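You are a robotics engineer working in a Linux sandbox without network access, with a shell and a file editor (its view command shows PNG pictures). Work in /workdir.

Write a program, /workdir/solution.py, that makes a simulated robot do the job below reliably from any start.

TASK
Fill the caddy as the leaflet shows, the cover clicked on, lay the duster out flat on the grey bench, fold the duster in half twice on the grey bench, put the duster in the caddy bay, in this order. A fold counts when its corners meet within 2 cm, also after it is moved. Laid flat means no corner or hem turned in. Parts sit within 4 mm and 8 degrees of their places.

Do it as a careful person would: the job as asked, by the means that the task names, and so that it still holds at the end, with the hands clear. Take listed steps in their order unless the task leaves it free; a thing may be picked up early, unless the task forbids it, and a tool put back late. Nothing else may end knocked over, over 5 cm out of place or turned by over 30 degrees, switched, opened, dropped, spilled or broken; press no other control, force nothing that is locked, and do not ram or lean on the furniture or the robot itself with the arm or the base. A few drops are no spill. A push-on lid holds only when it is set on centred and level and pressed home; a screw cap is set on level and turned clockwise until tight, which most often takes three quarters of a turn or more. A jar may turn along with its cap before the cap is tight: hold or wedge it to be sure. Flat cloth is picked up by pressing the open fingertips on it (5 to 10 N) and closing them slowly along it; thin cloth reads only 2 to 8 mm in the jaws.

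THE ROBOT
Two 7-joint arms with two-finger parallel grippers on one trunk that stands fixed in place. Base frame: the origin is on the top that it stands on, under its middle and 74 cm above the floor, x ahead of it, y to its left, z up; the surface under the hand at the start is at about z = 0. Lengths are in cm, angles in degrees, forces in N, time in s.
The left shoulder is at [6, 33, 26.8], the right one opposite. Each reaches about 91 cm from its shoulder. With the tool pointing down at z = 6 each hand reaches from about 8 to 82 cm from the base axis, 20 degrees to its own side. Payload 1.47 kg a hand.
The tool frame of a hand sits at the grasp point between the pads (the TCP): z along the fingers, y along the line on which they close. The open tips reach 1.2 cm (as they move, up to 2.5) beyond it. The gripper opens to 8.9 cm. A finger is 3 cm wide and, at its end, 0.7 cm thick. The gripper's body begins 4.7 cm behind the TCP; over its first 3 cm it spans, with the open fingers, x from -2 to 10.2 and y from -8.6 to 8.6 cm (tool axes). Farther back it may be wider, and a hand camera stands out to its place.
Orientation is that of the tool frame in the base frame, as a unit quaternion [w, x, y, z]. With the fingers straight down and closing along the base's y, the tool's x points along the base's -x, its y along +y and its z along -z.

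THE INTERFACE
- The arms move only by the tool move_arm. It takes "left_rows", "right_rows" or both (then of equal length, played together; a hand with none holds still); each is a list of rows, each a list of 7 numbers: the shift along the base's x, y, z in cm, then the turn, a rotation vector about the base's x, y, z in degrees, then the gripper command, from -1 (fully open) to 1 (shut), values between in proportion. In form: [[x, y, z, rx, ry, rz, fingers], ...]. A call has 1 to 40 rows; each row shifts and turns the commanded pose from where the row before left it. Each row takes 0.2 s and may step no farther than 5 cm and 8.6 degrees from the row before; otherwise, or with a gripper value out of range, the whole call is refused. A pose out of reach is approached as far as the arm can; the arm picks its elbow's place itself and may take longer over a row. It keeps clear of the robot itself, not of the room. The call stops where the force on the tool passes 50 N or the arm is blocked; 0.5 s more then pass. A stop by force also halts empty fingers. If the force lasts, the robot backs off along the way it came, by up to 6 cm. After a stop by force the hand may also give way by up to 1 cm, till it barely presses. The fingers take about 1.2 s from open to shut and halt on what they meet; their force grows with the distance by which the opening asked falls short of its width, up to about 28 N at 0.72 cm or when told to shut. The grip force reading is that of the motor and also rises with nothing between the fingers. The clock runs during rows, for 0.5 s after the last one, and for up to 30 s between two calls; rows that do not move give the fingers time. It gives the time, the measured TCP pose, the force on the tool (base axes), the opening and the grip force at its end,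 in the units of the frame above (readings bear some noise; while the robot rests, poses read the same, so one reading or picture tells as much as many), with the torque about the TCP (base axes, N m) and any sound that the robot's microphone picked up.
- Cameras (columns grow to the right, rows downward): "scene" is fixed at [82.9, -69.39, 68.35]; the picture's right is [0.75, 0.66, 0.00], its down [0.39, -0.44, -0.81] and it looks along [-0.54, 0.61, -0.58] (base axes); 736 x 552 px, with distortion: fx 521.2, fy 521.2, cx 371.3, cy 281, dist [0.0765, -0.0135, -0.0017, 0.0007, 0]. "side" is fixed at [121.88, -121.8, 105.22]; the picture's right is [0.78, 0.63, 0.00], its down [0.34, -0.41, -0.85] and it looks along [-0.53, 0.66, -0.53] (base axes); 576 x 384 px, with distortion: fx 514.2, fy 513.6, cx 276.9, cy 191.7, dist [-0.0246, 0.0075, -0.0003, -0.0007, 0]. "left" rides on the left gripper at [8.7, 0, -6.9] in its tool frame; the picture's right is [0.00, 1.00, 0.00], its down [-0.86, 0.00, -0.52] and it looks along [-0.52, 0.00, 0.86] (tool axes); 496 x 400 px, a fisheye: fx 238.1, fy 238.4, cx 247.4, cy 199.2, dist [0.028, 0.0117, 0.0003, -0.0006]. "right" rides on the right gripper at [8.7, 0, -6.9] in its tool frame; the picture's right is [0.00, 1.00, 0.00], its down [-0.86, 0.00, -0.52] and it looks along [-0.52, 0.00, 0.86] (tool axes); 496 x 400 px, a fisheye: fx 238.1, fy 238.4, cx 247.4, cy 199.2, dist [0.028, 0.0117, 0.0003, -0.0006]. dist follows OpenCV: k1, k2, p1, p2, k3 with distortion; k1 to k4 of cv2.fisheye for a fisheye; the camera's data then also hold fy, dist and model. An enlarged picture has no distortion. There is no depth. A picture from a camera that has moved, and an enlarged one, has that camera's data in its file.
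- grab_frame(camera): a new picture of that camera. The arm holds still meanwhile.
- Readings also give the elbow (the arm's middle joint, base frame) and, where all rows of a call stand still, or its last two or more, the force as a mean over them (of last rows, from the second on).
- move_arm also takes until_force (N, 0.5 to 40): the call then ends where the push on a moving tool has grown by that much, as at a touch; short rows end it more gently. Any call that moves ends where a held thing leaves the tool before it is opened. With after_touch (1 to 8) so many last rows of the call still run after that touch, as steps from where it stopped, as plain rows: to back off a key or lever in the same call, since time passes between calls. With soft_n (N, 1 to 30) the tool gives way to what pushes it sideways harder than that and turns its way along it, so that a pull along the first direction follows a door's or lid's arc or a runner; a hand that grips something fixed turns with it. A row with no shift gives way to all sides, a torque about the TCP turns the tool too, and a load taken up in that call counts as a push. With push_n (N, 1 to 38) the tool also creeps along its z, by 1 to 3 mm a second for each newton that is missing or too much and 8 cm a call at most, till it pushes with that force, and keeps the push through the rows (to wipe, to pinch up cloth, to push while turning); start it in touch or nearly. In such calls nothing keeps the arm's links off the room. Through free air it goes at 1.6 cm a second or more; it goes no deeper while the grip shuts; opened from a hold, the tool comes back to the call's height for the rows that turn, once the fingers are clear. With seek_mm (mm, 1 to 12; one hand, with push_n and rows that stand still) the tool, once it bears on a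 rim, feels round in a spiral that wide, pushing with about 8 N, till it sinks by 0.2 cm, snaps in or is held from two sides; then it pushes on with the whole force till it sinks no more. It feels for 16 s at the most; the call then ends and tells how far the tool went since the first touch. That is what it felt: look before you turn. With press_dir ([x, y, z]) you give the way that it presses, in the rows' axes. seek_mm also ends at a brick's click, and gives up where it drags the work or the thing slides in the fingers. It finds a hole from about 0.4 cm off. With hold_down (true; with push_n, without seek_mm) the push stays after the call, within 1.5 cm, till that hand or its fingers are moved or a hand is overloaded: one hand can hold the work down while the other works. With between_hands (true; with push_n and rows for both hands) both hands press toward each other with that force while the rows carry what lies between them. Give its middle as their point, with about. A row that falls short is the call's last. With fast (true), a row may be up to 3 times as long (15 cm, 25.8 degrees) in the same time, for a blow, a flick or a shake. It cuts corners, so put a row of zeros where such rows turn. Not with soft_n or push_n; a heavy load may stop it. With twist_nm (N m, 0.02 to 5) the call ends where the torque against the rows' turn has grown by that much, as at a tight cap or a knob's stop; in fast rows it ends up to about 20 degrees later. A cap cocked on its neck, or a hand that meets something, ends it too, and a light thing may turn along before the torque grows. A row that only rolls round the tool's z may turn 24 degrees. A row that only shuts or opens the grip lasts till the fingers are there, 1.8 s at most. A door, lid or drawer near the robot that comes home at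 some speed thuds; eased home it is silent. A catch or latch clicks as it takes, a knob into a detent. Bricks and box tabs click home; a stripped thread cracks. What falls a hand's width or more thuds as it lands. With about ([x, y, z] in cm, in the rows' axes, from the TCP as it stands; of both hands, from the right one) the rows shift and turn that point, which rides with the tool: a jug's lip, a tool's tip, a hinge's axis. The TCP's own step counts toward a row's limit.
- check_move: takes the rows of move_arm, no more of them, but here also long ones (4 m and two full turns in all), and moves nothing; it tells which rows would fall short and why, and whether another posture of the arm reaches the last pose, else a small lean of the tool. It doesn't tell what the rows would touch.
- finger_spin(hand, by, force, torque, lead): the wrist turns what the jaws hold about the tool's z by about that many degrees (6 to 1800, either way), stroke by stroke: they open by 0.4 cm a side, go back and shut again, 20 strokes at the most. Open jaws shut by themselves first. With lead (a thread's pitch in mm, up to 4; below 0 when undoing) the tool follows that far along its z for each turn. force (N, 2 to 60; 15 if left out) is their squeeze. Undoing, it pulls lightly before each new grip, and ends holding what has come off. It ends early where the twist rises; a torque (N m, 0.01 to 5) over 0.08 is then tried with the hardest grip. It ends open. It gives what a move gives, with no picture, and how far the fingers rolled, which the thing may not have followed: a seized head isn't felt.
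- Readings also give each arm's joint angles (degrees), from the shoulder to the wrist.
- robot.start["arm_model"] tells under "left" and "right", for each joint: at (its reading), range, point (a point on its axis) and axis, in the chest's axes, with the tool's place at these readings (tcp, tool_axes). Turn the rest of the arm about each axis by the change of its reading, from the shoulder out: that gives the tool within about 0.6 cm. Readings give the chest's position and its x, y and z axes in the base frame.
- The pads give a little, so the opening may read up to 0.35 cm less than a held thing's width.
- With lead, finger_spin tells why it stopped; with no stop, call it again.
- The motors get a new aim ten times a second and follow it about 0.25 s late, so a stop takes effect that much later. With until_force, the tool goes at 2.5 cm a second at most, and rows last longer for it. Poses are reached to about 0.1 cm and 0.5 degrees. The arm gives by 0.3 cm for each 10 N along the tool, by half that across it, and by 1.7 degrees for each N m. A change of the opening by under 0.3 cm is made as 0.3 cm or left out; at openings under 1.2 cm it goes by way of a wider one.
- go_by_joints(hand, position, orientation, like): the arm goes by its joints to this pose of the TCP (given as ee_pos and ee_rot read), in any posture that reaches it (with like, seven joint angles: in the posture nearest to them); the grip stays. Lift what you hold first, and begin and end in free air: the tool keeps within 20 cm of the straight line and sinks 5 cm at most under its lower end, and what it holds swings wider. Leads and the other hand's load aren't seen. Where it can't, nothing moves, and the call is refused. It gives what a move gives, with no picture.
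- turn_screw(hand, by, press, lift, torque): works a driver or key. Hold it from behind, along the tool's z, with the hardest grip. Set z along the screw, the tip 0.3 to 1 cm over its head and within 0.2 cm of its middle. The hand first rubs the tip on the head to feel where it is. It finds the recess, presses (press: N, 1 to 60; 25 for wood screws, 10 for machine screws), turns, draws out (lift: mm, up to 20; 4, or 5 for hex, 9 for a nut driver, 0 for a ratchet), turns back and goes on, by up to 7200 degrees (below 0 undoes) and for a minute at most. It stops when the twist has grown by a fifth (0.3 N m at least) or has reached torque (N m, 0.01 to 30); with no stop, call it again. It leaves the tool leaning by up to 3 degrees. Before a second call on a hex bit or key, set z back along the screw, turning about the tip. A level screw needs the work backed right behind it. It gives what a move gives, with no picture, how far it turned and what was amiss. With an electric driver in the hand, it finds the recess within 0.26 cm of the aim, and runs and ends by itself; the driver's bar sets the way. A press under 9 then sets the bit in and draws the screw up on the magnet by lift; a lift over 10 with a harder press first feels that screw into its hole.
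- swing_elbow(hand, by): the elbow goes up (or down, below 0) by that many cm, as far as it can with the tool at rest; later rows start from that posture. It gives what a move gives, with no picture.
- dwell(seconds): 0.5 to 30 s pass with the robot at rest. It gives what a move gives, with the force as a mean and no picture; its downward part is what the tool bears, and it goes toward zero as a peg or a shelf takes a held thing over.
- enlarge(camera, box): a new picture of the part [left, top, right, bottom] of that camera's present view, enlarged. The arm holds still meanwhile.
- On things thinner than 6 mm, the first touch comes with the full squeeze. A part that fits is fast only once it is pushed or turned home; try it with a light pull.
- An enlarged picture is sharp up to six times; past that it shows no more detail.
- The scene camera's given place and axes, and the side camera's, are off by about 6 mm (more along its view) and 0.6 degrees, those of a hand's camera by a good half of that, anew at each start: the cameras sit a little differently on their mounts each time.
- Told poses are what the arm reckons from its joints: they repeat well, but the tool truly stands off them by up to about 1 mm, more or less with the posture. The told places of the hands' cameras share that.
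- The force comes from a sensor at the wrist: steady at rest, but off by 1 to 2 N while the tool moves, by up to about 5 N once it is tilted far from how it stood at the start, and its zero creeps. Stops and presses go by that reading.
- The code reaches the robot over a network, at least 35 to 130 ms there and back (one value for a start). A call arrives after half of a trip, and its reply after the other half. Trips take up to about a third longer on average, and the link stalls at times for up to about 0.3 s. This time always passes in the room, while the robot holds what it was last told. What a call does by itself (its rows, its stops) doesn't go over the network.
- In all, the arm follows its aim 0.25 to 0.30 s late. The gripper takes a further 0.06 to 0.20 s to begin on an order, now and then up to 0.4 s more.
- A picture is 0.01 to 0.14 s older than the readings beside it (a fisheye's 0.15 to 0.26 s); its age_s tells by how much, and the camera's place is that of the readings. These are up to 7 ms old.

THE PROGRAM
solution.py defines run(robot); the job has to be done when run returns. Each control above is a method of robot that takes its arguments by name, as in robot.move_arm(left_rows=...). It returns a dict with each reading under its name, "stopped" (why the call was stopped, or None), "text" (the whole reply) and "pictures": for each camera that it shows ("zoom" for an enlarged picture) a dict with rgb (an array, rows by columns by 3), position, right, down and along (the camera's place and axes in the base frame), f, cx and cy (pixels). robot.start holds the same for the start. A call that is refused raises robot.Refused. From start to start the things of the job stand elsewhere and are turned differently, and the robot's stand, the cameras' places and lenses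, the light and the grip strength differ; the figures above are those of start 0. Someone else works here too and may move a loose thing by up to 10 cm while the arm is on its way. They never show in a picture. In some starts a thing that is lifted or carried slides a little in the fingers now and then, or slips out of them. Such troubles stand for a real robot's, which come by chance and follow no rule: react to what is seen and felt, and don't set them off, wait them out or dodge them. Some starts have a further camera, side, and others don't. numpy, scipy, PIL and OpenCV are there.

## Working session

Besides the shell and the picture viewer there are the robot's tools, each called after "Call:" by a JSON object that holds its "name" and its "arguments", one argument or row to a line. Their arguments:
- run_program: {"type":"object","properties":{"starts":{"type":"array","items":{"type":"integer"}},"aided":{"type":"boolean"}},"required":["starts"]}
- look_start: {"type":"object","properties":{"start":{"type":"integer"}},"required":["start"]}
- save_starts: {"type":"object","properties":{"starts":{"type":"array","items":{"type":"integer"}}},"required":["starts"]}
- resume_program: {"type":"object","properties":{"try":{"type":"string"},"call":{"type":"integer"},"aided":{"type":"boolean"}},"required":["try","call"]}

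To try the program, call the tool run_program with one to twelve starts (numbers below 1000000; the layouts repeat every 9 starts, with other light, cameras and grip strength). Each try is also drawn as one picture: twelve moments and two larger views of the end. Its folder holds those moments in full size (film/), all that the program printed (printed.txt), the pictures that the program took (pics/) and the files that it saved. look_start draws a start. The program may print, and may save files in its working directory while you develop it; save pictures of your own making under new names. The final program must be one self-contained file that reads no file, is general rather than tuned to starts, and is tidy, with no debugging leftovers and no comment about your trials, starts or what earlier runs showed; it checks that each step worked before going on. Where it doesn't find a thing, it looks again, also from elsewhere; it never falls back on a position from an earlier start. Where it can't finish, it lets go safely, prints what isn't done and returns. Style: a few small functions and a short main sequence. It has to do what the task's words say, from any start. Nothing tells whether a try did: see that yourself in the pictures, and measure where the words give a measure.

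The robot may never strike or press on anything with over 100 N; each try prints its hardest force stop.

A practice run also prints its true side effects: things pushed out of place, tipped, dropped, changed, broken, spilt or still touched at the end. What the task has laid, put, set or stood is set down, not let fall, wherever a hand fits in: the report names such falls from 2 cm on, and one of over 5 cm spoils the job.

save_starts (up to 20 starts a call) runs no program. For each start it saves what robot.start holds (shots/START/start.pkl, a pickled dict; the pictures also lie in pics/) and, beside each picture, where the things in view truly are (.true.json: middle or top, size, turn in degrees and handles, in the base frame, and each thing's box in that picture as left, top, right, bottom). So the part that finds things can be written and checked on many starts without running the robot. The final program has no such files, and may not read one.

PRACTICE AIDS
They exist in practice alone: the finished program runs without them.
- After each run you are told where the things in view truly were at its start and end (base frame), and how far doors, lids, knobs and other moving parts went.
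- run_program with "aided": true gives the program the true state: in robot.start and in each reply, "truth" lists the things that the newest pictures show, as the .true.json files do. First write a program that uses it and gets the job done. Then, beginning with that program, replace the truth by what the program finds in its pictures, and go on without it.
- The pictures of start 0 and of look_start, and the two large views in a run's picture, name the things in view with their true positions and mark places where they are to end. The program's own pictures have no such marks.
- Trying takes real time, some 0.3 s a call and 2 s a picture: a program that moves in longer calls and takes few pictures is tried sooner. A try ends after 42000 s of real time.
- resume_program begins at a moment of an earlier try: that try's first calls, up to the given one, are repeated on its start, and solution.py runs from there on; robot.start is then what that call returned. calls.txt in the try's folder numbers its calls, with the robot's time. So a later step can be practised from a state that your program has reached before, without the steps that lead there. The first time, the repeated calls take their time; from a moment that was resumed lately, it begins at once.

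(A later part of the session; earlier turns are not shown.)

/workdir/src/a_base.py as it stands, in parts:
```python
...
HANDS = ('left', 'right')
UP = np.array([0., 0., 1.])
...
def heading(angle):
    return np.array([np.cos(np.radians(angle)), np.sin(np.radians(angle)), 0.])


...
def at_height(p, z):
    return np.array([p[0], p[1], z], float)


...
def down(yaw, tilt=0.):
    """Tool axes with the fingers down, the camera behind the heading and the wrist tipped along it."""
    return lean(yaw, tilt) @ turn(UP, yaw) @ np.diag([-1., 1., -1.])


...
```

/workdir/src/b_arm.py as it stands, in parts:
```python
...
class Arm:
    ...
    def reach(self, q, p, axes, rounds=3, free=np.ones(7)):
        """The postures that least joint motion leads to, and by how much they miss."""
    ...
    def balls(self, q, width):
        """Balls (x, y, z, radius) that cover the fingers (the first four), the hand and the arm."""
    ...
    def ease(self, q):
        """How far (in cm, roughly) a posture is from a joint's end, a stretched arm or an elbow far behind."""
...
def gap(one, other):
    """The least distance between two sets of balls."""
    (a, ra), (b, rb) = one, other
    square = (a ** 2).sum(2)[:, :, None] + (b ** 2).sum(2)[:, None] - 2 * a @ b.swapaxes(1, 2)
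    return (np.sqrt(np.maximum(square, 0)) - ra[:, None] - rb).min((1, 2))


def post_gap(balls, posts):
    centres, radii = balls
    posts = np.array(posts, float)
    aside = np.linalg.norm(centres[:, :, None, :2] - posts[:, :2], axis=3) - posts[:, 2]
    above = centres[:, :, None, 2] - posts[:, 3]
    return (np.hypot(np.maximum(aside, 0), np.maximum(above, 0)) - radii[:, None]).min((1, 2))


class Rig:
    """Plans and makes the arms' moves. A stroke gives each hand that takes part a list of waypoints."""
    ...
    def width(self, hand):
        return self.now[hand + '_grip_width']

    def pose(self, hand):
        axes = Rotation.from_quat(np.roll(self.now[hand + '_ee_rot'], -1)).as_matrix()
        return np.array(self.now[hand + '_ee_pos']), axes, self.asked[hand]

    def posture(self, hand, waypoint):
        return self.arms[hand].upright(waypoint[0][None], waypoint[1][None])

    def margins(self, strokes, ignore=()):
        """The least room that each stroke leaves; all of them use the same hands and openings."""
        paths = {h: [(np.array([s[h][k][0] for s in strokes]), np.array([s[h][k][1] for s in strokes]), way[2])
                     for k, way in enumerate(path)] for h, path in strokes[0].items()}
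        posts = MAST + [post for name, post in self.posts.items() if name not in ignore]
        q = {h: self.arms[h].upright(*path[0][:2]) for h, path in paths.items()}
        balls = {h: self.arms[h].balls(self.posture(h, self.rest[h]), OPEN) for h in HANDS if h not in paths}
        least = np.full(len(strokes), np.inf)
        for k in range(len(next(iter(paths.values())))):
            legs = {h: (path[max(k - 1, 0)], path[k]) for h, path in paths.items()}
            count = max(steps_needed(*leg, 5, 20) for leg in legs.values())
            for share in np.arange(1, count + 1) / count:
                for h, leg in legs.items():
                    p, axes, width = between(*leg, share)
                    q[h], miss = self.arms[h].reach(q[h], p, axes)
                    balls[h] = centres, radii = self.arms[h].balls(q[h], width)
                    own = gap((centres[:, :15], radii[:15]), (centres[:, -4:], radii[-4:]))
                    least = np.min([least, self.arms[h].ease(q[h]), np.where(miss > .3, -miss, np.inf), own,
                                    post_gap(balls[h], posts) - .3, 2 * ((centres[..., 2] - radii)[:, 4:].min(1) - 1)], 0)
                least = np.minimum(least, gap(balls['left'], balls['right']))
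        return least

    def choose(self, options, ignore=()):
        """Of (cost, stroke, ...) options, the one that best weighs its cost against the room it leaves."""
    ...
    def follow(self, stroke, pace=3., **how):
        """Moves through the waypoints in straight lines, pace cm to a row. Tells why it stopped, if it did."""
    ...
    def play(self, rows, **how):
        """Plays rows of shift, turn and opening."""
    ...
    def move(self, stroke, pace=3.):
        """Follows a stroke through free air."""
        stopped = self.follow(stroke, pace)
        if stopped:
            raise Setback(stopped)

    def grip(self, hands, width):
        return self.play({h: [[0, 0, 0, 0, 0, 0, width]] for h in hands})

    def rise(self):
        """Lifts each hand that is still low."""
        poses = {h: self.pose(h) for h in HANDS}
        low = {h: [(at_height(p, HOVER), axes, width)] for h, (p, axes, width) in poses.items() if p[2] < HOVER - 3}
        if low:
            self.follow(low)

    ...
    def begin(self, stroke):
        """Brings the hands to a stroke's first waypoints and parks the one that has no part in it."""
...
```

```bash
cd /workdir && cat dev/lib0.py dev/vis0.py && cat mont.py last.sh z.sh
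```

```text
import numpy as np, time, cv2
from scipy.spatial.transform import Rotation as Rot
np.set_printoptions(precision=2,suppress=True)
def rot(q): return Rot.from_quat([q[1],q[2],q[3],q[0]])
DOWN=rot([0,0,1,0])
def Z(a,tilt=0,roll=0): return Rot.from_euler('z',a,degrees=True)*DOWN*Rot.from_euler('y',tilt,degrees=True)*Rot.from_euler('x',roll,degrees=True)
def cmd(w): return float(np.clip(1-2*w/8.9,-1,1))
class Rig:
    def __init__(s,robot):
        s.r=robot; s.now=robot.start; s.t0=time.time()
        s.g={h:(1.0 if s.now[h+'_grip_width']<1.2 else cmd(s.now[h+'_grip_width'])) for h in('left','right')}
    def p(s,h): return np.array(s.now[h+'_ee_pos'])
    def R(s,h): return rot(s.now[h+'_ee_rot'])
    def log(s,hs,tag=''):
        n=s.now
        print(f"[{tag} t={n['t']:.0f} real={time.time()-s.t0:.0f}]",*[f"{h[0]} {s.p(h)} F{n[h+'_force']} w{n[h+'_grip_width']} g{n[h+'_gripper_force']}" for h in hs],(n['stopped'] or '')[:70],*[l[:200] for l in n['text'].split('\n') if not l.startswith(('t:','left_','right_','chest','hardest','stops so','stopped','left joints','right joints'))])
    def move(s,step=4,turn=8,n=None,tag='',opts={},**tg):
        # tg: hand=[(p,R,g),...] or (p,R,g)
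        tg={h:(v if isinstance(v,list) else [v]) for h,v in tg.items()}
        cur={h:(s.p(h),s.R(h),s.g[h]) for h in tg}; rows={h:[] for h in tg}
        for k in range(max(len(v) for v in tg.values())):
            seg={}
            for h,v in tg.items():
                w=tuple(v[min(k,len(v)-1)])+(None,None); p0,R0,g0=cur[h]
                p=p0 if w[0] is None else np.array(w[0],float); R=R0 if w[1] is None else w[1]; g=g0 if w[2] is None else w[2]
                seg[h]=(p-p0,(R*R0.inv()).as_rotvec(degrees=True),g0,g); cur[h]=(p,R,g)
            m=n or int(max([1]+[max(np.ceil(np.linalg.norm(d)/step),np.ceil(np.linalg.norm(r)/turn)) for d,r,_,_ in seg.values()]))
            for h,(d,r,g0,g) in seg.items():
                rows[h]+=[[*map(float,d/m),*map(float,r/m),float(g0+(g-g0)*(i+1)/m)] for i in range(m)]
        N=len(next(iter(rows.values())))
        for i in range(0,N,40):
            s.now=s.r.move_arm(**{h+'_rows':v[i:i+40] for h,v in rows.items()},**opts)
            if s.now['stopped']: break
        for h in tg: s.g[h]=cur[h][2]
        s.log(tg,tag)
    def cloth(s):
        for t in s.now.get('truth',[]):
            if t['name']=='duster':
                print('   cloth',t['own_corners'],t['lies_open'],t['top_z']); return np.array(t['own_corners'])
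    def pic(s,cam,box=None):
        z=s.r.enlarge(camera=cam,box=box) if box else s.r.grab_frame(camera=cam)
        if 'truth' in z: s.now['truth']=z['truth']
        return list(z['pictures'].values())[0]
    def pinch(s,h,xy,R,w=3,z0=5,push=6):
        s.move(**{h:[((*xy,max(z0,s.p(h)[2])),R,cmd(w)),((*xy,z0),)]},tag='above')
        s.move(**{h:((*xy,1.5),)},step=.4,opts=dict(until_force=4),tag='touch')
        s.move(**{h:(None,None,1.0)},n=10,opts=dict(push_n=push),tag='close')
    def zoom(s,p,half=45,cam='scene'):
        if not hasattr(s,'cams'): s.cams={}
        if cam not in s.cams: s.cams[cam]=s.r.start['pictures'].get(cam) or s.pic(cam)
        c=s.cams[cam]; d=np.array(p)-c['position']; z=d@c['along']
        u=c['cx']+c['f']*(d@c['right'])/z; v=c['cy']+c['f']*(d@c['down'])/z
        return s.pic(cam,[int(u-half*1.33),int(v-half),int(u+half*1.33),int(v+half)])
def unit(v): v=np.array(v,float); return v/np.linalg.norm(v)
def ang(v): return float(np.degrees(np.arctan2(v[1],v[0])))
def tipz(w,tilt=0):
    e=1.2+np.sqrt(5.5**2-(w/2-.9)**2)-4.2
    t=np.radians(abs(tilt)); return e*np.cos(t)+1.5*np.sin(t)
def pinch2(r,tg,w=4.5,push=7,h0=1.0,hi=10):
    # tg: hand -> (tcp xy,R,tilt)
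    r.move(**{h:[((*r.p(h)[:2],max(hi,r.p(h)[2])),),((*v[0],hi),v[1],cmd(w)),((*v[0],tipz(w,v[2])+h0),)] for h,v in tg.items()},tag='above')
    ws=[w]*5+list(np.arange(w-1,1.3,-1))+[0,0,0]
    r.now=r.r.move_arm(**{h+'_rows':[[0,0,0,0,0,0,cmd(x)] for x in ws] for h in tg},push_n=push)
    for h in tg: r.g[h]=1.0
    r.log(tg,'pinch')
def letgo(r,hs,w=4.5,up=8):
    r.move(**{h:(None,None,cmd(w)) for h in hs},n=2,tag='open')
    r.move(**{h:(r.p(h)+[0,0,up],) for h in hs},step=2,tag='up')
def lay(r,yc,x0,x1,Rl,Rr,z=34):
    d=12
    r.move(left=[(r.p('left')+[0,0,10],),((x0,yc+d-1,z),Rl)],right=[(r.p('right')+[0,0,10],),((x0,yc-d+1,z),Rr)],step=2.5,tag='lift')
    r.move(left=((x0,yc+17,z),),right=((x0,yc-17,z),),step=.5,opts=dict(until_force=2),tag='stretch')
    r.pic('scene',[200,50,560,330]);r.cloth()
    d=(r.p('left')[1]-r.p('right')[1])/2-.3
    s=np.sign(x1-x0)
    path=[(x0+s*1,30),(x0+s*5,26),(x1-s*3,5.5),(x1,3.4)]
    r.move(left=[((x,yc+d,z),) for x,z in path],right=[((x,yc-d,z),) for x,z in path],step=2,tag='lay')
    r.cloth()
    letgo(r,('left','right'))
    r.pic('scene',[250,150,560,400]);return r.cloth()
def jaws(r,hs,ws,w0,keep,push,tag):
    # run openings ws; keep: hand -> unit vector toward the finger that stays put
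    rows={}
    for h in hs:
        k=np.array(keep[h],float); last=w0; rows[h]=[]
        for x in ws:
            d=k*(last-x)/2; rows[h].append([float(d[0]),float(d[1]),0,0,0,0,cmd(x)]); last=x
        r.g[h]=cmd(ws[-1])
    r.now=r.r.move_arm(**{h+'_rows':v for h,v in rows.items()},**({'push_n':push} if push else {}))
    r.log(hs,tag)
def pinch3(r,tg,keep,w=3.3,push=7,h0=.8,hi=10):
    r.move(**{h:[((*r.p(h)[:2],max(hi,r.p(h)[2])),),((*v[0],hi),v[1],cmd(w)),((*v[0],tipz(w,v[2])+h0),)] for h,v in tg.items()},tag='above')
    jaws(r,tg,[w]*5+list(np.linspace(w,1.3,int(np.ceil((w-1.3)/.5))+1)[1:])+[0,0,0,0],w,keep,push,'pinch')
def rep(c):
    print('   d',[round(float(np.linalg.norm(c[i]-c[j])),1) for i,j in ((0,1),(1,2),(2,3),(3,0),(0,2),(1,3))])
def quiet(r):
    import io,contextlib
    r.now=r.r.dwell(seconds=.5)
    return r.cloth()
def fold1(r,c,zrel=4.3,w=4.5,a=.5,over=0):
    e=unit(c[3,:2]-c[2,:2]); n=np.array([-e[1],e[0]])
    R=Z(ang(-n)); keep={'left':-e,'right':e}; side=a+w/2
    pinch3(r,{'left':(c[3,:2]-side*e,R,0),'right':(c[2,:2]+side*e,R,0)},keep,w=w,push=9)
    A={h:r.p(h)[:2] for h in keep}
    m=(c[0,:2]+c[1,:2])/2+n*over; e2=unit(c[0,:2]-c[1,:2])
    B={'left':m+e2*12.0,'right':m-e2*12.0}
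    S={'left':c[3,:2]-2.9*e,'right':c[2,:2]+2.9*e}
    P=lambda h,f,z:((*(S[h]+(B[h]-S[h])*f),z),)
    r.move(**{h:[P(h,.03,6),P(h,.2,10),P(h,.5,13),P(h,.8,10),P(h,.97,6),P(h,1,zrel)] for h in A},step=1.5)
    r.zoom((12,-5,3),50);r.cloth()
    r.move(**{h:(None,None,cmd(3)) for h in A},n=1)
    r.move(**{h:(r.p(h)+[0,0,10],) for h in A},step=2)
    r.zoom((14,0,3),70);c=r.cloth();rep(c); return c

def fold(r,c,i,j,k,l,t0=0,t1=50,short=3,zrel=4.5,w=4.5,a=.5,ins=0,half=10.7):
    # carries corners i (left hand), j (right hand) onto k, l ; camera trails
    e=unit(c[i,:2]-c[j,:2]); n=np.array([-e[1],e[0]])
    if n@(c[k,:2]-c[i,:2])<0: n=-n
    yaw=ang(n); keep={'left':-e,'right':e}; side=a+w/2
    def pose(tip,z,t):
        R=Z(yaw,t); return (np.r_[tip,z]-R.apply([0,0,2.45]),R)
    tg={}
    for h,q in (('left',c[i,:2]-side*e),('right',c[j,:2]+side*e)):
        p,R=pose(q+ins*n,0,t0); tg[h]=(p[:2],R,t0)
    pinch3(r,tg,keep,w=w,push=9)
    S={h:(r.p(h)+r.R(h).apply([0,0,2.45]))[:2] for h in keep}
    m=(c[k,:2]+c[l,:2])/2-n*short; e2=unit(c[k,:2]-c[l,:2])
    B={'left':m+e2*half,'right':m-e2*half}
    P=lambda h,f,z,u:pose(S[h]+(B[h]-S[h])*f,z,t0+(t1-t0)*u)
    r.move(**{h:[P(h,.03,3.5,.1),P(h,.2,8,.4),P(h,.5,11,.8),P(h,.8,8,1),P(h,1,zrel,1)] for h in S},step=1.5)
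    r.zoom((*B['right'],3),50);r.cloth()
    r.move(**{h:(None,None,cmd(3)) for h in S},n=1)
    r.move(**{h:(r.p(h)+[*(n*4),8],) for h in S},step=2)
    r.move(**{h:(r.p(h)+[0,0,5],Z(yaw)) for h in S})
    r.zoom((*m,1),70);c=r.cloth();print('  err',c[i]-c[k],c[j]-c[l]); return c
def wipe(r,tg,push=3,hi=8,z=3.9):
    # tg: hand -> (xy0, xy1, R)
    r.move(**{h:[((*r.p(h)[:2],max(hi,r.p(h)[2])),),((*v[0],hi),v[2],1.0),((*v[0],z),)] for h,v in tg.items()},tag='above')
    n=12
    r.now=r.r.move_arm(**{h+'_rows':[[0,0,0,0,0,0,1]]*5+[[*map(float,(v[1]-v[0])/n),0,0,0,0,1]]*n for h,v in tg.items()},push_n=push)
    r.log(tg,'wipe')
    r.move(**{h:(r.p(h)+[0,0,6],) for h in tg},step=2)
def fold2(r,h,p,q,t0=-15,t1=50,short=4.3,zrel=3.5,w=5,push=10):
    n=unit(q-p); yaw=ang(n); q=q-n*short
    def pose(tip,z,t):
        R=Z(yaw,t); return (np.r_[tip,z]-R.apply([0,0,2.45]),R)
    pp,R=pose(p,0,t0)
    pinch3(r,{h:(pp[:2],R,t0)},{h:(0,0)},w=w,push=push,h0=1.3)
    P=lambda f,z,u:pose(p+(q-p)*f,z,t0+(t1-t0)*u)
    r.move(**{h:[P(.03,3.5,.1),P(.2,8,.4),P(.5,11,.8),P(.8,8,1),P(1,zrel,1)]},step=1.5)
    r.zoom((*q,3),50);r.cloth()
    r.move(**{h:(None,None,cmd(3))},n=1)
    r.move(**{h:[(r.p(h)+[*(n*4),8],),(r.p(h)+[*(n*4),13],Z(yaw))]},step=2)
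    r.zoom((*q,1),50);c=r.cloth();rep(c); return c
def lean(n,t): return Rot.from_rotvec(np.radians(t)*np.array([-n[1],n[0],0]))
def hanglay(r,hs,end,n,roll=30,top=19,run=20,zend=1.0,wopen=3):
    # end: hand -> tip xy at the end; n: direction of travel
    R0={h:r.R(h) for h in hs}
    def pose(h,back,z,u):
        R=lean(n,roll*u)*R0[h]; return (np.r_[end[h]-n*back,z]-R.apply([0,0,2.45]),R)
    mid=np.mean([r.p(h) for h in hs],0); em=np.mean([end[h] for h in hs],0)
    r.move(**{h:[(r.p(h)+[0,0,4],),pose(h,run,top-2.5,0)] for h in hs},step=2,tag='hang')
    r.zoom((*(em-n*run),9),70);r.cloth()
    r.move(**{h:[pose(h,run-2,11.5,0),pose(h,3,zend+2,1),pose(h,0,zend,1)] for h in hs},step=1.5,tag='lay')
    r.zoom((*(em-n*7),2),70);r.cloth()
    r.move(**{h:(None,None,cmd(wopen)) for h in hs},n=1)
    r.move(**{h:[(r.p(h)+[*(n*3),6],),(r.p(h)+[*(n*3),15],R0[h])] for h in hs},step=2)
    r.zoom((*(em-n*7),1),70);c=r.cloth();rep(c); return c
def gojoint(r,h,p,R):
    a=Arm(r.r.start['arm_model'][h],np.array([0,0,26.8]))
    q,m=a.upright(np.array([p],float),R.as_matrix()[None])
    r.now=r.r.go_by_joints(hand=h,position=[float(x) for x in p],orientation=[float(x) for x in np.roll(R.as_quat(),1)],like=[float(x) for x in q[0]])
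    print('  gj',h,q[0].round(),m.round(2),r.now[h+'_joint angles'],round(r.now['t']))
def hanglay(r,hs,end,n,roll=30,path=((24,15.5),(12,11.5),(3,3.5),(0,1)),wopen=3,cam='scene'):
    # end: hand -> tip xy at the end; n: direction of travel
    R0={h:r.R(h) for h in hs}
    def pose(h,back,z):
        R=lean(n,roll*np.clip(1-back/path[0][0],0,1))*R0[h]; return (np.r_[end[h]-n*back,z]-R.apply([0,0,2.45]),R)
    em=np.mean([end[h] for h in hs],0)
    r.move(**{h:[(r.p(h)+[0,0,4],),pose(h,path[0][0],path[0][1]+1)] for h in hs},step=2,tag='hang')
    r.zoom((*(em-n*path[0][0]),9),70,cam);r.cloth()
    r.move(**{h:[pose(h,*w) for w in path] for h in hs},step=1.5,tag='lay')
    r.zoom((*(em-n*7),2),70,cam);r.cloth()
    r.move(**{h:(None,None,cmd(wopen)) for h in hs},n=1)
    r.move(**{h:[(r.p(h)+[*(n*3),6],),(r.p(h)+[*(n*3),15],R0[h])] for h in hs},step=2)
    r.zoom((*(em-n*7),1),70,cam);c=r.cloth();rep(c); return c
def tipx(w): return 1.2+np.sqrt(5.5**2-(w/2-.9)**2)-4.2
def lowpose(xy,z,R,w):
    # pose with the lower fingertip's outer corner at xy,z
    s=-np.sign(R.as_matrix()[2,1]); return (np.r_[xy,z]-R.apply([0,s*(w/2+.7),tipx(w)]),R,cmd(w))
def hanglay(r,hs,end,n,roll=50,path=((22,15.5,.3),(11,11.5,1),(3,3.8,1),(0,1.3,1)),wopen=2.6,cam='scene',R0=None,lift=4):
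    R0=R0 or {h:r.R(h) for h in hs}
    def pose(h,back,z,u):
        R=lean(n,roll*u)*R0[h]; return (np.r_[end[h]-n*back,z]-R.apply([0,0,2.45]),R)
    em=np.mean([end[h] for h in hs],0)
    r.move(**{h:[(r.p(h)+[0,0,lift],),pose(h,path[0][0],path[0][1]+1,path[0][2])] for h in hs},step=2,turn=5,tag='hang')
    r.zoom((*(em-n*path[0][0]),9),60,cam);r.cloth()
    r.move(**{h:[pose(h,*w) for w in path] for h in hs},step=1.5,turn=5,tag='lay')
    r.zoom((*(em-n*7),2),50,cam);r.cloth()
    up=np.r_[-n*np.cos(np.radians(roll)),np.sin(np.radians(roll))]
    r.move(**{h:(r.p(h)+up*(wopen-.6)/2,None,cmd(wopen)) for h in hs},n=3)
    r.move(**{h:[(r.p(h)+[*(n*3.5),.5],),(r.p(h)+[*(n*5),8],)] for h in hs},step=1.5)
    r.zoom((*(em-n*7),1),50,cam);c=r.cloth();rep(c); return c
def rel(c):
    m=c.mean(0); h=max(np.linalg.norm(a[:2]-b[:2]) for a in c for b in c); d=max(np.linalg.norm(a-b) for a in c for b in c)
    print('   rel',(c-[*m[:2],0]).round(1).tolist(),'maxh %.1f max3 %.1f'%(h,d))
def widepinch(r,h,m,R,w=8.8,push=10,h0=2):
    r.move(**{h:[((*m,12),R,cmd(w)),((*m,tipx(w)+h0),)]})
    jaws(r,[h],[w]*6+list(np.linspace(w,1.5,15)[1:])+[0,0,0],w,{h:(0,0)},push,'pinch')
import pickle,numpy as np,cv2
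from scipy.spatial.transform import Rotation as Rot
from scipy.optimize import least_squares
from scipy.ndimage import map_coordinates,gaussian_filter
np.set_printoptions(precision=2,suppress=True,linewidth=200)
def proj(c,P,fix=np.zeros(6)):
    A=np.array([c['right'],c['down'],c['along']])
    d=((P-c['position'])@A.T-fix[:3])@Rot.from_rotvec(fix[3:],degrees=True).as_matrix()
    if c.get('model')=='fisheye':
        r=np.hypot(d[...,0],d[...,1]); t=np.arctan2(r,d[...,2]); k=c['dist']
        s=t*(1+k[0]*t**2+k[1]*t**4+k[2]*t**6+k[3]*t**8)/r
    else: s=1/d[...,2]
    return np.stack([c['cx']+c['f']*d[...,0]*s,c['cy']+c.get('fy',c['f'])*d[...,1]*s],-1)
def circle(x,y,z,r,n=36):
    a=np.linspace(0,2*np.pi,n,endpoint=False); u=np.c_[np.cos(a),np.sin(a),0*a]
    return np.c_[np.array([x,y,z])+r*u,-u[:,1],u[:,0],0*a]
def rect(x,y,z,a,b,n=14):
    C=np.array([[x-a/2,y-b/2,z],[x+a/2,y-b/2,z],[x+a/2,y+b/2,z],[x-a/2,y+b/2,z]]); o=[]
    for p,q in zip(C,np.roll(C,-1,0)):
        for f in np.linspace(.08,.92,n): o.append(np.r_[p+f*(q-p),(q-p)/np.linalg.norm(q-p)])
    return np.array(o)
def place(E,x,y,yaw):
    R=Rot.from_euler('z',yaw,degrees=True).as_matrix(); return np.c_[E[:,:3]@R.T+[x,y,0],E[:,3:]@R.T]
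def search(c,E,fix,rng,sig=1.):
    uv=proj(c,E[:,:3],fix); t=proj(c,E[:,:3]+.05*E[:,3:],fix)-uv; t/=np.linalg.norm(t,axis=1,keepdims=True)+1e-9; n=np.c_[t[:,1],-t[:,0]]
    s=np.arange(-rng-1,rng+1.01,.25); G=uv[:,None]+s[None,:,None]*n[:,None]
    im=gaussian_filter(np.sqrt(c['rgb'].astype(float)*255),(sig,sig,0))
    v=np.stack([map_coordinates(im[...,k],[G[...,1],G[...,0]],order=1,mode='nearest') for k in range(3)],-1)
    g=np.linalg.norm(v[:,8:]-v[:,:-8],axis=2); k=g.argmax(1); w=g.max(1)
    H,W=im.shape[:2]; ok=(uv[:,0]>3)&(uv[:,0]<W-4)&(uv[:,1]>3)&(uv[:,1]<H-4)&(k>0)&(k<g.shape[1]-1)
    return uv+s[4:-4][k][:,None]*n,n,np.clip(w/15,0,1)*ok
def overlay(c,E,fix,s=2,g=.6):
    im=cv2.resize((255*(c['rgb'][...,::-1]/255.)**g).astype(np.uint8),None,fx=s,fy=s,interpolation=cv2.INTER_CUBIC)
    for u,v in proj(c,E[:,:3],fix):
        if abs(u)<5e3 and abs(v)<5e3: cv2.circle(im,(int(((u+.5)*s-.5)*16),int(((v+.5)*s-.5)*16)),16,(0,255,255),-1,cv2.LINE_AA,4)
    return im
import sys,cv2,numpy as np
def mont(files,out='/tmp/m.png',cols=3,w=640,gain=1.0,label=True):
    ims=[]
    for f in files:
        im=cv2.imread(f) if isinstance(f,str) else f
        s=w/max(im.shape[:2]); im=cv2.resize(im,None,fx=s,fy=s,interpolation=cv2.INTER_AREA if s<1 else cv2.INTER_CUBIC)
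        im=np.clip(im*float(gain),0,255).astype(np.uint8)
        if label and isinstance(f,str): cv2.putText(im,f.split('/')[-1][:-4],(3,14),0,0.5,(0,255,0),1)
        ims.append(im)
    H=max(i.shape[0] for i in ims); W=max(i.shape[1] for i in ims)
    rows=(len(ims)+cols-1)//cols
    M=np.zeros((rows*H,cols*W,3),np.uint8)
    for k,im in enumerate(ims): M[k//cols*H:k//cols*H+im.shape[0],k%cols*W:k%cols*W+im.shape[1]]=im
    cv2.imwrite(out,M)
if __name__=='__main__':
    import argparse
    p=argparse.ArgumentParser(); p.add_argument('f',nargs='+'); p.add_argument('-c',type=int,default=3); p.add_argument('-w',type=int,default=500); p.add_argument('-g',type=float,default=1.4); p.add_argument('-o',default='/tmp/m.png')
    a=p.parse_args(); mont(a.f,a.o,a.c,a.w,a.g)
#!/bin/bash
# montage of the last run's pictures
d=$(ls -d runs/* | tail -1); echo $d
python3 mont.py $(ls $d/pics/*.png | grep -v /000_) -w ${1:-450} -c ${2:-3}
#!/bin/bash
d=$(ls -d runs/* | tail -1); echo $d; tail -1 $d/calls.txt
python3 mont.py $(ls $d/pics/*zoom.png) -w ${1:-400} -c ${2:-4}
```

View /workdir/start0/pics/000_scene.png

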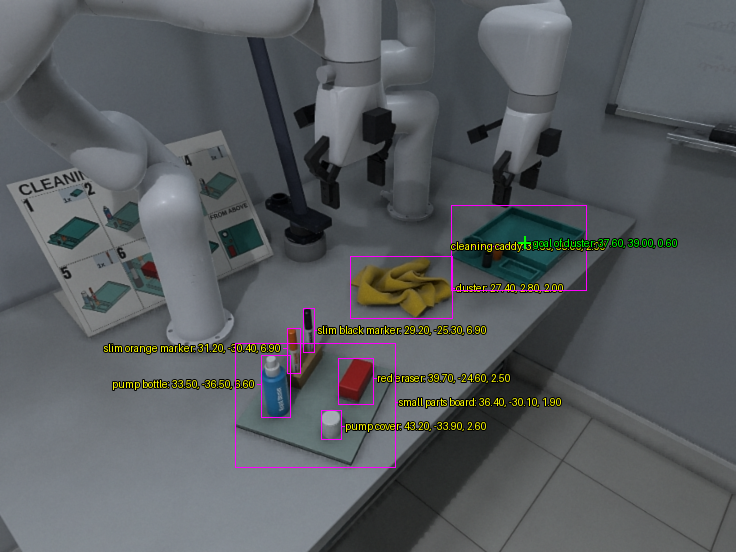

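```bash
cd /workdir && python3 -c "
import json
d=json.load(open('shots/0/pics/'+[f for f in __import__('os').listdir('shots/0/pics') if 'scene.true' in f][0]))
for t in d['things']: print(t)
"; cat dev/e17.py
```

```text
{'name': 'pump bottle', 'centre': [33.5, -36.5, 6.6], 'size': [3.8, 3.8, 11.4], 'yaw': 111.0, 'tilt': 0, 'foot_top_z': [0.9, 12.3], 'box': [261, 355, 290, 417]}
{'name': 'slim black marker', 'centre': [29.2, -25.3, 6.9], 'size': [1.4, 1.4, 11.2], 'yaw': 111.0, 'tilt': 0, 'foot_top_z': [1.3, 12.5], 'box': [303, 308, 314, 352]}
{'name': 'slim orange marker', 'centre': [31.2, -30.4, 6.9], 'size': [1.4, 1.4, 11.2], 'yaw': 111.0, 'tilt': 0, 'foot_top_z': [1.3, 12.5], 'box': [287, 328, 300, 373]}
{'name': 'red eraser', 'centre': [39.7, -24.6, 2.5], 'size': [7.0, 3.6, 3.2], 'yaw': 111.0, 'tilt': 0, 'foot_top_z': [0.9, 4.1], 'box': [338, 358, 373, 404]}
{'name': 'pump cover', 'centre': [43.2, -33.9, 2.6], 'size': [2.9, 2.9, 3.4], 'yaw': 111.0, 'tilt': 0, 'foot_top_z': [0.9, 4.3], 'box': [321, 410, 341, 439]}
{'name': 'duster', 'centre': [27.4, 2.8, 2.0], 'corners': [[37.2, 7.1, 1.2], [26.1, 14.9, 0.6], [16.4, 1.2, 0.3], [23.9, -6.8, 0.7]], 'top_z': 6.4, 'own_corners': [[36.1, 7.5, 0.3], [35.7, -2.5, 0.4], [17.6, -3.1, 0.3], [26.1, 14.9, 0.6]], 'lies_open': 0.29, 'box': [350, 256, 452, 318]}
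{'name': 'grey bench', 'top': [12.6, -2.0, 0.0], 'size': [138.0, 80.0], 'yaw': -90.0}
{'name': 'caddy bay', 'top': [37.6, 39.0, 0.6], 'size': [18.8, 18.8], 'yaw': 90.0}
{'name': 'cleaning caddy', 'centre': [37.6, 35.0, 2.0], 'size': [28.0, 20.0, 4.0], 'yaw': 90.0, 'tilt': 0, 'foot_top_z': [0.0, 4.0], 'box': [451, 205, 586, 290]}
{'name': 'small parts board', 'centre': [36.4, -30.1, 1.9], 'size': [20.0, 20.0, 3.7], 'yaw': 111.0, 'tilt': 0, 'foot_top_z': [0.0, 3.7], 'box': [235, 343, 395, 467]}
def run(robot):
    r=Rig(robot)
    c=quiet(r); n=np.array([1.,0]); w=4.5; T=-15
    R0={'left':Z(-90,T),'right':Z(90,T)}; Y={'left':9.0,'right':-.2}; x0=18.4+.5+w/2
    def pose(h,x,z,roll):
        R=lean(n,roll)*R0[h]; return (np.r_[x,Y[h],z]-R.apply([0,0,2.45]),R)
    r.move(**{h:[(*pose(h,x0,10,0),cmd(w)),pose(h,x0,2.2,0)] for h in Y},tag='above')
    jaws(r,Y,[w]*7+list(np.linspace(w,1.3,8)[1:])+[0,0,0,0],w,{h:n for h in Y},10,'pinch')
    r.zoom((24,4,2),50);r.cloth()
    r.move(**{h:[pose(h,24,3.5,3),pose(h,27,7,15),pose(h,34,9.5,35)] for h in Y},step=1.5,turn=5)
    r.zoom((32,4,4),55);r.cloth()
    r.move(**{h:[pose(h,41,7,45),pose(h,44.3,3,45)] for h in Y},step=1.5,turn=5)
    r.zoom((40,4,2),50);r.cloth()
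    r.move(**{h:(r.p(h)+[-.8,0,.8],None,cmd(3.2)) for h in Y},n=3)
    r.move(**{h:[(r.p(h)+[4,0,3],),pose(h,50,14,20)] for h in Y},step=1.5)
    r.zoom((41,4,2),45);rel(r.cloth())
```

```bash
cd /workdir && cat > dev/p1.py <<'EOF'

np.set_printoptions(precision=2,suppress=True,linewidth=200)
TRUE={'bottle':'pump bottle','cover':'pump cover','black':'slim black marker','orange':'slim orange marker','eraser':'red eraser','caddy':'cleaning caddy'}
# width, height, grip above foot, opening, seat (lx, ly, foot z, rim z)
PARTS={'bottle':(3.8,11.4,7.1,6.5,(-10,6.9,.3,3.85)),'cover':(2.9,3.4,3.1,5.5,(-10,6.9,9,11.9)),
 'black':(1.4,11.2,9,3.6,(-12.35,1.2,.3,4)),'orange':(1.4,11.2,9,3.6,(-8,1.2,.3,4)),'eraser':(3.6,3.2,4.1,6,(-9.9,-5.6,.3,1.7))}
K={}
def truth(rig,tag=''):
    for cam in ('scene','left','right'):
        t={x['name']:x for x in rig.robot.grab_frame(camera=cam)['truth']}
        for k,n in TRUE.items():
            if n in t:
                if k in K and (np.linalg.norm(np.subtract(K[k]['centre'],t[n]['centre']))>.25 or abs(K[k]['tilt']-t[n]['tilt'])>3): print('   ',tag,k,K[k]['centre'],'->',t[n]['centre'],t[n]['yaw'],t[n]['tilt'])
                K[k]=t[n]
        if all(n in t for n in TRUE.values()): break
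    rig.posts={k:(*x['centre'][:2],max(x['size'][:2])/2,x['foot_top_z'][1]) for k,x in K.items() if k!='caddy'}
def extra(n): return [l[:230] for l in n['text'].split('\n') if not l.startswith(('t:','left_','right_','chest','hardest','stops so','stopped','left joints','right joints'))]
def log(rig,h,tag):
    n=rig.now; print(f"[{tag} t={n['t']:.0f}] {h[0]}",rig.pose(h)[0],n[h+'_force'],n[h+'_grip_width'],(n['stopped'] or '')[:80],*extra(n))
def seat(name):
    c=K['caddy']; lx,ly,z,rim=PARTS[name][4]
    return at_height(np.array(c['centre'])+lx*heading(c['yaw'])+ly*heading(c['yaw']+90),z)
def stow(rig,name,err):
    w,ht,gz,op,(_,_,fz,rim)=PARTS[name]
    truth(rig,'pre'); x=K[name]
    if x['tilt']>20: print('LYING',name,x); return
    g=at_height(x['centre'],x['foot_top_z'][0]+gz); s=seat(name)+gz*UP; top=13.5+gz
    if name=='eraser': yaws=product((x['yaw'],x['yaw']+180),(K['caddy']['yaw']+90,K['caddy']['yaw']-90))
    else: yaws=product(range(0,360,30),range(0,360,30))
    opts=[]
    for (a,b),h,t in product(yaws,HANDS,(0,20)):
        d=abs((b-a+180)%360-180)
        if d>170: continue
        A,B=down(a,t),down(b,t)
        opts.append((t/15+d/120,{h:[(at_height(g,top),A,op),(g,A,op),(at_height(g,top),A,w),(at_height(s,top),B,w),(s,B,w),(s,B,op)]},(h,a,b,t)))
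    import time; t0=time.process_time()
    _,st,info=rig.choose(opts,ignore=(name,'bottle') if name=='cover' else (name,)); h=info[0]; P=st[h]
    print(name,info,'plan %.1fs'%(time.process_time()-t0),rig.margins([st],(name,'bottle') if name=='cover' else (name,)))
    rig.begin(st); truth(rig,'begun')
    if np.linalg.norm(np.subtract(K[name]['centre'],x['centre']))>.3: return stow(rig,name,err)
    rig.move({h:[P[1]]}); truth(rig,'down')
    if np.linalg.norm(np.subtract(K[name]['centre'],x['centre']))>.3: rig.rise(); return stow(rig,name,err)
    rig.grip([h],0); log(rig,h,'grip')
    r=rig.follow({h:[(*P[2][:2],0),(*P[3][:2],0)]}); log(rig,h,'carried'); truth(rig,'carried')
    if r or rig.width(h)<w-.6:
        rig.robot.dwell(seconds=2); truth(rig,'LOST'); rig.grip([h],op); return stow(rig,name,err)
    off=rig.pose(h)[0]-K[name]['centre']; print('   off',off,K[name]['tilt'])
    s=seat(name)+err
    rig.move({h:[(at_height(s,rim+gz+1.2),P[3][1],0)]}); truth(rig,'near')
    rig.follow({h:[(at_height(s,fz+gz-1),P[3][1],0)]},.4,until_force=5); log(rig,h,'touch')
    rig.play({h:[[0]*7]*3},push_n=25 if name=='cover' else 10,seek_mm=5,press_dir=[0,0,-1]); log(rig,h,'seek')
    rig.grip([h],op); p,R,_=rig.pose(h)
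    rig.move({h:[(at_height(p,top),R,op)]}); truth(rig,'set')
    print('   err',np.array(K[name]['centre'])-seat(name),K[name]['tilt'],K[name]['foot_top_z'])
def run(robot):
    rig=Rig(robot); rng=np.random.default_rng(1)
    for name in PARTS:
        try: stow(rig,name,ERR*heading(rng.uniform(0,360)))
        except (Setback,robot.Refused) as e: print('FAIL',name,e); rig.rise()
ERR=0.
EOF
cat src/a_base.py src/b_arm.py dev/p1.py > solution.py
```

```text
(no output)
```

Call:
{"name": "run_program", "arguments": {
  "starts": [0],
  "aided": true
}}

```text
start 0: the program ran to its end; ended at 2 s after 5 calls; force stops 0; side effects: none; picture: runs/030_start0/film.png
truly, at the start (base frame, cm): pump bottle middle [33.5, -36.5, 6.6], turned 111.0 degrees; slim black marker middle [29.2, -25.3, 6.9], turned 111.0 degrees; slim orange marker middle [31.2, -30.4, 6.9], turned 111.0 degrees; red eraser middle [39.7, -24.6, 2.5], turned 111.0 degrees; pump cover middle [43.2, -33.9, 2.6], turned 111.0 degrees; duster middle [27.4, 2.8, 2.0], its own corners [[36.1, 7.5, 0.3], [35.7, -2.5, 0.4], [17.6, -3.1, 0.3], [26.1, 14.9, 0.6]], 29% lying open; grey bench top [12.6, -2.0, 0.0], turned -90.0 degrees; caddy bay top [37.6, 39.0, 0.6], turned 90.0 degrees; cleaning caddy middle [37.6, 35.0, 2.0], turned 90.0 degrees; small parts board middle [36.4, -30.1, 1.9], turned 111.0 degrees
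truly, at the end (base frame, cm): pump bottle middle [33.5, -36.5, 6.6], turned 111.0 degrees; slim black marker middle [29.2, -25.3, 6.9], turned 111.0 degrees; slim orange marker middle [31.2, -30.4, 6.9], turned 111.0 degrees; red eraser middle [39.7, -24.6, 2.5], turned 111.0 degrees; pump cover middle [43.2, -33.9, 2.6], turned 111.0 degrees; duster middle [27.4, 2.8, 2.0], its own corners [[36.1, 7.5, 0.3], [35.7, -2.5, 0.4], [17.6, -3.1, 0.3], [26.1, 14.9, 0.6]], 29% lying open; grey bench top [12.6, -2.0, 0.0], turned -90.0 degrees; caddy bay top [37.6, 39.0, 0.6], turned 90.0 degrees; cleaning caddy middle [37.6, 35.0, 2.0], turned 90.0 degrees; small parts board middle [36.4, -30.1, 1.9], turned 111.0 degrees
FAIL bottle no safe way for the arms
FAIL cover no safe way for the arms
FAIL black no safe way for the arms
FAIL orange no safe way for the arms
FAIL eraser no safe way for the arms
```

```bash
cd /workdir && cat > /tmp/t1.py <<'EOF'
import pickle,json,glob,time
exec(open('/workdir/solution.py').read())
class R: pass
r=R(); r.start=pickle.load(open('/workdir/shots/0/start.pkl','rb'))
rig=Rig(r)
for h in HANDS:
    a=rig.arms[h]
    for p,yaw in (((33.5,-36.5,8),-90),((33.5,-36.5,8),180),((30.7,25,8),-90),((30.7,25,8),90),(PARK[h][0],PARK[h][1])):
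        q=rig.posture(h,(np.array(p,float),down(yaw),5)); b=a.balls(q,5)
        print(h,p,yaw,q.round(),a.reach(q,np.array([p],float),down(yaw)[None])[1],'ease',a.ease(q),'own',gap((b[0][:,:15],b[1][:15]),(b[0][:,-4:],b[1][-4:])),'mast',post_gap(b,MAST),'z',(b[0][...,2]-b[1])[:,4:].min())
EOF
python3 /tmp/t1.py
```

```text
left (33.5, -36.5, 8) -90 [[ 68.  80.   0.  14.  -0.  86. 158.]] [2.57] ease [-2.98] own [41.19] mast [7.72] z 0.28999999999999915
left (33.5, -36.5, 8) 180 [[68. 80.  0. 14. -0. 86. 68.]] [2.57] ease [-2.98] own [44.73] mast [7.72] z 0.28999999999999915
left (30.7, 25, 8) -90 [[ 18. -27.   0. 170.  -0.  37. 108.]] [0.] ease [1.6] own [12.72] mast [21.03] z 0.28999999999999915
left (30.7, 25, 8) 90 [[ 18. -27.   0. 170.  -0.  37. -72.]] [0.] ease [1.6] own [12.72] mast [21.03] z 0.28999999999999915
left (50, 48, 45) 90 [[ -19.    3.    0.   77.   -0.  101. -109.]] [0.] ease [4.85] own [31.79] mast [21.03] z 0.28999999999999915
right (33.5, -36.5, 8) -90 [[ -7. -22.   0. 166.   0.  36. -97.]] [0.] ease [2.41] own [14.11] mast [19.78] z 0.28999999999999915
right (33.5, -36.5, 8) 180 [[ -7. -22.   0. 166.   0.  36.  -7.]] [0.] ease [2.41] own [14.98] mast [19.78] z 0.28999999999999915
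right (30.7, 25, 8) -90 [[ 67.  40.   0.  85.   0.  55. -23.]] [0.] ease [5.83] own [40.88] mast [10.77] z 0.28999999999999915
right (30.7, 25, 8) 90 [[ 67.  40.   0.  85.   0.  55. 157.]] [0.] ease [3.27] own [40.33] mast [10.77] z 0.28999999999999915
right (50, -48, 45) -90 [[ -19.    3.    0.   77.    0.  101. -109.]] [0.] ease [4.85] own [31.78] mast [21.05] z 0.28999999999999915
```

```bash
cd /workdir && sed -i 's/\[:, 4:\].min(1) - 1)/[:, 4:-3].min(1) - 1)/' src/b_arm.py && cat src/a_base.py src/b_arm.py dev/p1.py > solution.py
```

```text
(no output)
```

Call:
{"name": "run_program", "arguments": {
  "starts": [0],
  "aided": true
}}

```text
start 0: the program ran to its end; ended at 165 s after 104 calls; force stops 0; side effects: none; picture: runs/031_start0/film.png
truly, at the start (base frame, cm): pump bottle middle [33.5, -36.5, 6.6], turned 111.0 degrees; slim black marker middle [29.2, -25.3, 6.9], turned 111.0 degrees; slim orange marker middle [31.2, -30.4, 6.9], turned 111.0 degrees; red eraser middle [39.7, -24.6, 2.5], turned 111.0 degrees; pump cover middle [43.2, -33.9, 2.6], turned 111.0 degrees; duster middle [27.4, 2.8, 2.0], its own corners [[36.1, 7.5, 0.3], [35.7, -2.5, 0.4], [17.6, -3.1, 0.3], [26.1, 14.9, 0.6]], 29% lying open; grey bench top [12.6, -2.0, 0.0], turned -90.0 degrees; caddy bay top [37.6, 39.0, 0.6], turned 90.0 degrees; cleaning caddy middle [37.6, 35.0, 2.0], turned 90.0 degrees; small parts board middle [36.4, -30.1, 1.9], turned 111.0 degrees
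truly, at the end (base frame, cm): pump bottle middle [30.9, 24.7, 6.3], turned 169.0 degrees; slim black marker middle [36.5, 22.4, 6.2], turned 111.0 degrees; slim orange marker middle [36.5, 26.7, 6.2], turned 111.0 degrees; red eraser middle [43.3, 24.7, 2.2], turned -180.0 degrees; pump cover middle [30.9, 24.7, 10.9], turned 108.0 degrees; duster middle [27.4, 2.8, 2.0], its own corners [[36.1, 7.5, 0.3], [35.7, -2.5, 0.4], [17.6, -3.1, 0.3], [26.1, 14.9, 0.6]], 29% lying open; grey bench top [12.6, -2.0, 0.0], turned -90.0 degrees; caddy bay top [37.7, 38.7, 0.6], turned 90.0 degrees; cleaning caddy middle [37.7, 34.7, 2.0], turned 90.0 degrees; board eraser middle [68.0, 64.6, 25.9], turned 0.0 degrees
ouch: [0.52, -0.13, 0.08]
    set bottle [30.4, 24.5, 6.3] -> [30.6, 24.7, 6.3] 168.0 0
    set cover [30.2, 24.4, 14.9] -> [30.6, 24.7, 10.9] 108.0 0
   err [0.  0.1 1.9] 0 [9.2, 12.6]
black ('left', 120, 120, 0) plan 0.3s [1.07]
[grip t=100] l [ 29.17 -25.3   10.27] [0.0, -0.2, 0.2] 1.36 
[carried t=105] l [36.34 22.33 22.53] [0.0, -0.2, -0.1] 1.36 
    carried black [29.2, -25.3, 6.9] -> [36.4, 22.3, 19.1] 111.0 0
   off [-0.06  0.03  3.43] 0
    near black [36.4, 22.3, 19.1] -> [36.4, 22.3, 10.8] 111.0 0
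[touch t=108] l [36.33 22.19 12.83] [-0.1, 0.0, 0.0] 1.36 stopped in row 6 (left hand): the force on the tool changed by as much as was as
[seek t=112] l [36.32 22.31  9.59] [-0.2, -0.1, 0.6] 1.36 stopped in row 3 (left hand): it sank and bears again, or is held from two sides the left tool went since the first touch: [-0.08, 0.13, -3.27]
    set black [36.4, 22.3, 10.8] -> [36.3, 22.3, 6.2] 111.0 0
   err [-0.1   0.05  5.9 ] 0 [0.6, 11.8]
orange ('left', 60, 60, 0) plan 0.4s [0.23]
[grip t=122] l [ 31.22 -30.44  10.42] [-0.1, 0.1, 0.1] 1.36 
[carried t=128] l [36.41 26.69 22.54] [-0.1, -0.2, -0.1] 1.36 
    carried orange [31.2, -30.4, 6.9] -> [36.4, 26.7, 19.0] 110.0 0
   off [ 0.01 -0.01  3.54] 0
    near orange [36.4, 26.7, 19.0] -> [36.5, 26.5, 10.6] 111.0 0
[touch t=131] l [36.39 26.56 12.94] [-0.4, 0.1, 0.3] 1.36 stopped in row 5 (left hand): the force on the tool changed by as much as was as
[seek t=135] l [36.43 26.55  9.72] [0.1, 0.1, 0.8] 1.36 stopped in row 3 (left hand): it sank and bears again, or is held from two sides the left tool went since the first touch: [-0.03, -0.01, -3.26]
    set orange [36.5, 26.5, 10.6] -> [36.4, 26.5, 6.2] 111.0 0
   err [0.  0.  5.9] 0 [0.6, 11.8]
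eraser ('right', 111.0, 180.0, 0) plan 0.1s [1.02]
[grip t=150] r [ 39.68 -24.47   4.98] [0.0, 0.0, 0.5] 3.6 
[carried t=155] r [43.31 24.57 17.59] [0.0, -0.1, -0.2] 3.6 
    carried eraser [39.7, -24.5, 2.5] -> [43.3, 24.6, 15.0] -180.0 0
   off [ 0.01 -0.03  2.59] 0
    near eraser [43.3, 24.6, 15.0] -> [43.1, 24.6, 4.5] -179.0 1
[touch t=158] r [43.27 24.66  5.7 ] [-0.1, -0.2, 0.4] 3.6 stopped in row 6 (right hand): the force on the tool changed by as much as was a
[seek t=162] r [43.34 24.72  4.69] [-0.1, -0.3, 0.3] 3.6 stopped in row 3 (right hand): it sank and bears again, or is held from two side the right tool went since the first touch: [0.08, 0.02, -0.93]
    set eraser [43.1, 24.6, 4.5] -> [43.3, 24.7, 2.2] -180.0 0
   err [-0.  -0.1  1.9] 0 [0.6, 3.8]
```

```bash
cd /workdir && cat $(ls -d runs/* | tail -1)/printed.txt | cut -c1-330
```

```text
bottle ('right', 300, 0, 20) plan 0.4s [2.28]
[grip t=11] r [ 33.47 -36.51   8.  ] [0.0, -0.1, 0.5] 3.64 
[carried t=17] r [30.76 25.07 20.53] [-0.2, 0.4, -1.2] 3.64 
    carried bottle [33.5, -36.5, 6.6] -> [30.7, 25.1, 19.1] 170.0 0
   off [ 0.06 -0.03  1.43] 0
    near bottle [30.7, 25.1, 19.1] -> [30.6, 24.9, 10.8] 170.0 0
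[touch t=22] r [30.76 25.    7.72] [0.2, 0.5, 0.6] 3.64 stopped in row 14 (right hand): the force on the tool changed by as much as was 
[seek t=39] r [30.44 24.51  7.58] [1.6, -2.7, 8.3] 3.64  the right tool went since the first touch: [-0.3, -0.49, -0.14]
    set bottle [30.6, 24.9, 10.8] -> [30.4, 24.5, 6.3] 170.0 0
    set caddy [37.6, 35.0, 2.0] -> [37.4, 34.5, 2.0] 89.0 0
   err [ 0.07 -0.12  6.  ] 0 [0.6, 12.0]
cover ('right', 120, 120, 0) plan 0.4s [4.69]
[grip t=54] r [ 43.23 -33.82   3.98] [0.0, 0.0, -0.1] 2.83 
[carried t=60] r [30.46 24.64 16.49] [-0.1, 0.1, -0.2] 2.83 
    carried cover [43.2, -33.9, 2.6] -> [30.4, 24.5, 15.1] 109.0 0
   off [0.06 0.14 1.39] 0
    near cover [30.4, 24.5, 15.1] -> [30.2, 24.4, 14.9] 108.0 0
[touch t=64] r [30.42 24.65 12.34] [0.6, 0.2, 1.6] 2.83 stopped in row 13 (right hand): the force on the tool changed by as much as was 
[seek t=81] r [30.97 24.54 12.4 ] [-1.4, 3.4, 7.1] 2.83  the right tool went since the first touch: [0.52, -0.13, 0.08]
    set bottle [30.4, 24.5, 6.3] -> [30.6, 24.7, 6.3] 168.0 0
    set cover [30.2, 24.4, 14.9] -> [30.6, 24.7, 10.9] 108.0 0
   err [0.  0.1 1.9] 0 [9.2, 12.6]
black ('left', 120, 120, 0) plan 0.3s [1.07]
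[grip t=100] l [ 29.17 -25.3   10.27] [0.0, -0.2, 0.2] 1.36 
[carried t=105] l [36.34 22.33 22.53] [0.0, -0.2, -0.1] 1.36 
    carried black [29.2, -25.3, 6.9] -> [36.4, 22.3, 19.1] 111.0 0
   off [-0.06  0.03  3.43] 0
    near black [36.4, 22.3, 19.1] -> [36.4, 22.3, 10.8] 111.0 0
[touch t=108] l [36.33 22.19 12.83] [-0.1, 0.0, 0.0] 1.36 stopped in row 6 (left hand): the force on the tool changed by as much as was as
[seek t=112] l [36.32 22.31  9.59] [-0.2, -0.1, 0.6] 1.36 stopped in row 3 (left hand): it sank and bears again, or is held from two sides the left tool went since the first touch: [-0.08, 0.13, -3.27]
    set black [36.4, 22.3, 10.8] -> [36.3, 22.3, 6.2] 111.0 0
   err [-0.1   0.05  5.9 ] 0 [0.6, 11.8]
orange ('left', 60, 60, 0) plan 0.4s [0.23]
[grip t=122] l [ 31.22 -30.44  10.42] [-0.1, 0.1, 0.1] 1.36 
[carried t=128] l [36.41 26.69 22.54] [-0.1, -0.2, -0.1] 1.36 
    carried orange [31.2, -30.4, 6.9] -> [36.4, 26.7, 19.0] 110.0 0
   off [ 0.01 -0.01  3.54] 0
    near orange [36.4, 26.7, 19.0] -> [36.5, 26.5, 10.6] 111.0 0
[touch t=131] l [36.39 26.56 12.94] [-0.4, 0.1, 0.3] 1.36 stopped in row 5 (left hand): the force on the tool changed by as much as was as
[seek t=135] l [36.43 26.55  9.72] [0.1, 0.1, 0.8] 1.36 stopped in row 3 (left hand): it sank and bears again, or is held from two sides the left tool went since the first touch: [-0.03, -0.01, -3.26]
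    set orange [36.5, 26.5, 10.6] -> [36.4, 26.5, 6.2] 111.0 0
   err [0.  0.  5.9] 0 [0.6, 11.8]
eraser ('right', 111.0, 180.0, 0) plan 0.1s [1.02]
[grip t=150] r [ 39.68 -24.47   4.98] [0.0, 0.0, 0.5] 3.6 
[carried t=155] r [43.31 24.57 17.59] [0.0, -0.1, -0.2] 3.6 
    carried eraser [39.7, -24.5, 2.5] -> [43.3, 24.6, 15.0] -180.0 0
   off [ 0.01 -0.03  2.59] 0
    near eraser [43.3, 24.6, 15.0] -> [43.1, 24.6, 4.5] -179.0 1
[touch t=158] r [43.27 24.66  5.7 ] [-0.1, -0.2, 0.4] 3.6 stopped in row 6 (right hand): the force on the tool changed by as much as was a
[seek t=162] r [43.34 24.72  4.69] [-0.1, -0.3, 0.3] 3.6 stopped in row 3 (right hand): it sank and bears again, or is held from two side the right tool went since the first touch: [0.08, 0.02, -0.93]
    set eraser [43.1, 24.6, 4.5] -> [43.3, 24.7, 2.2] -180.0 0
   err [-0.  -0.1  1.9] 0 [0.6, 3.8]
```

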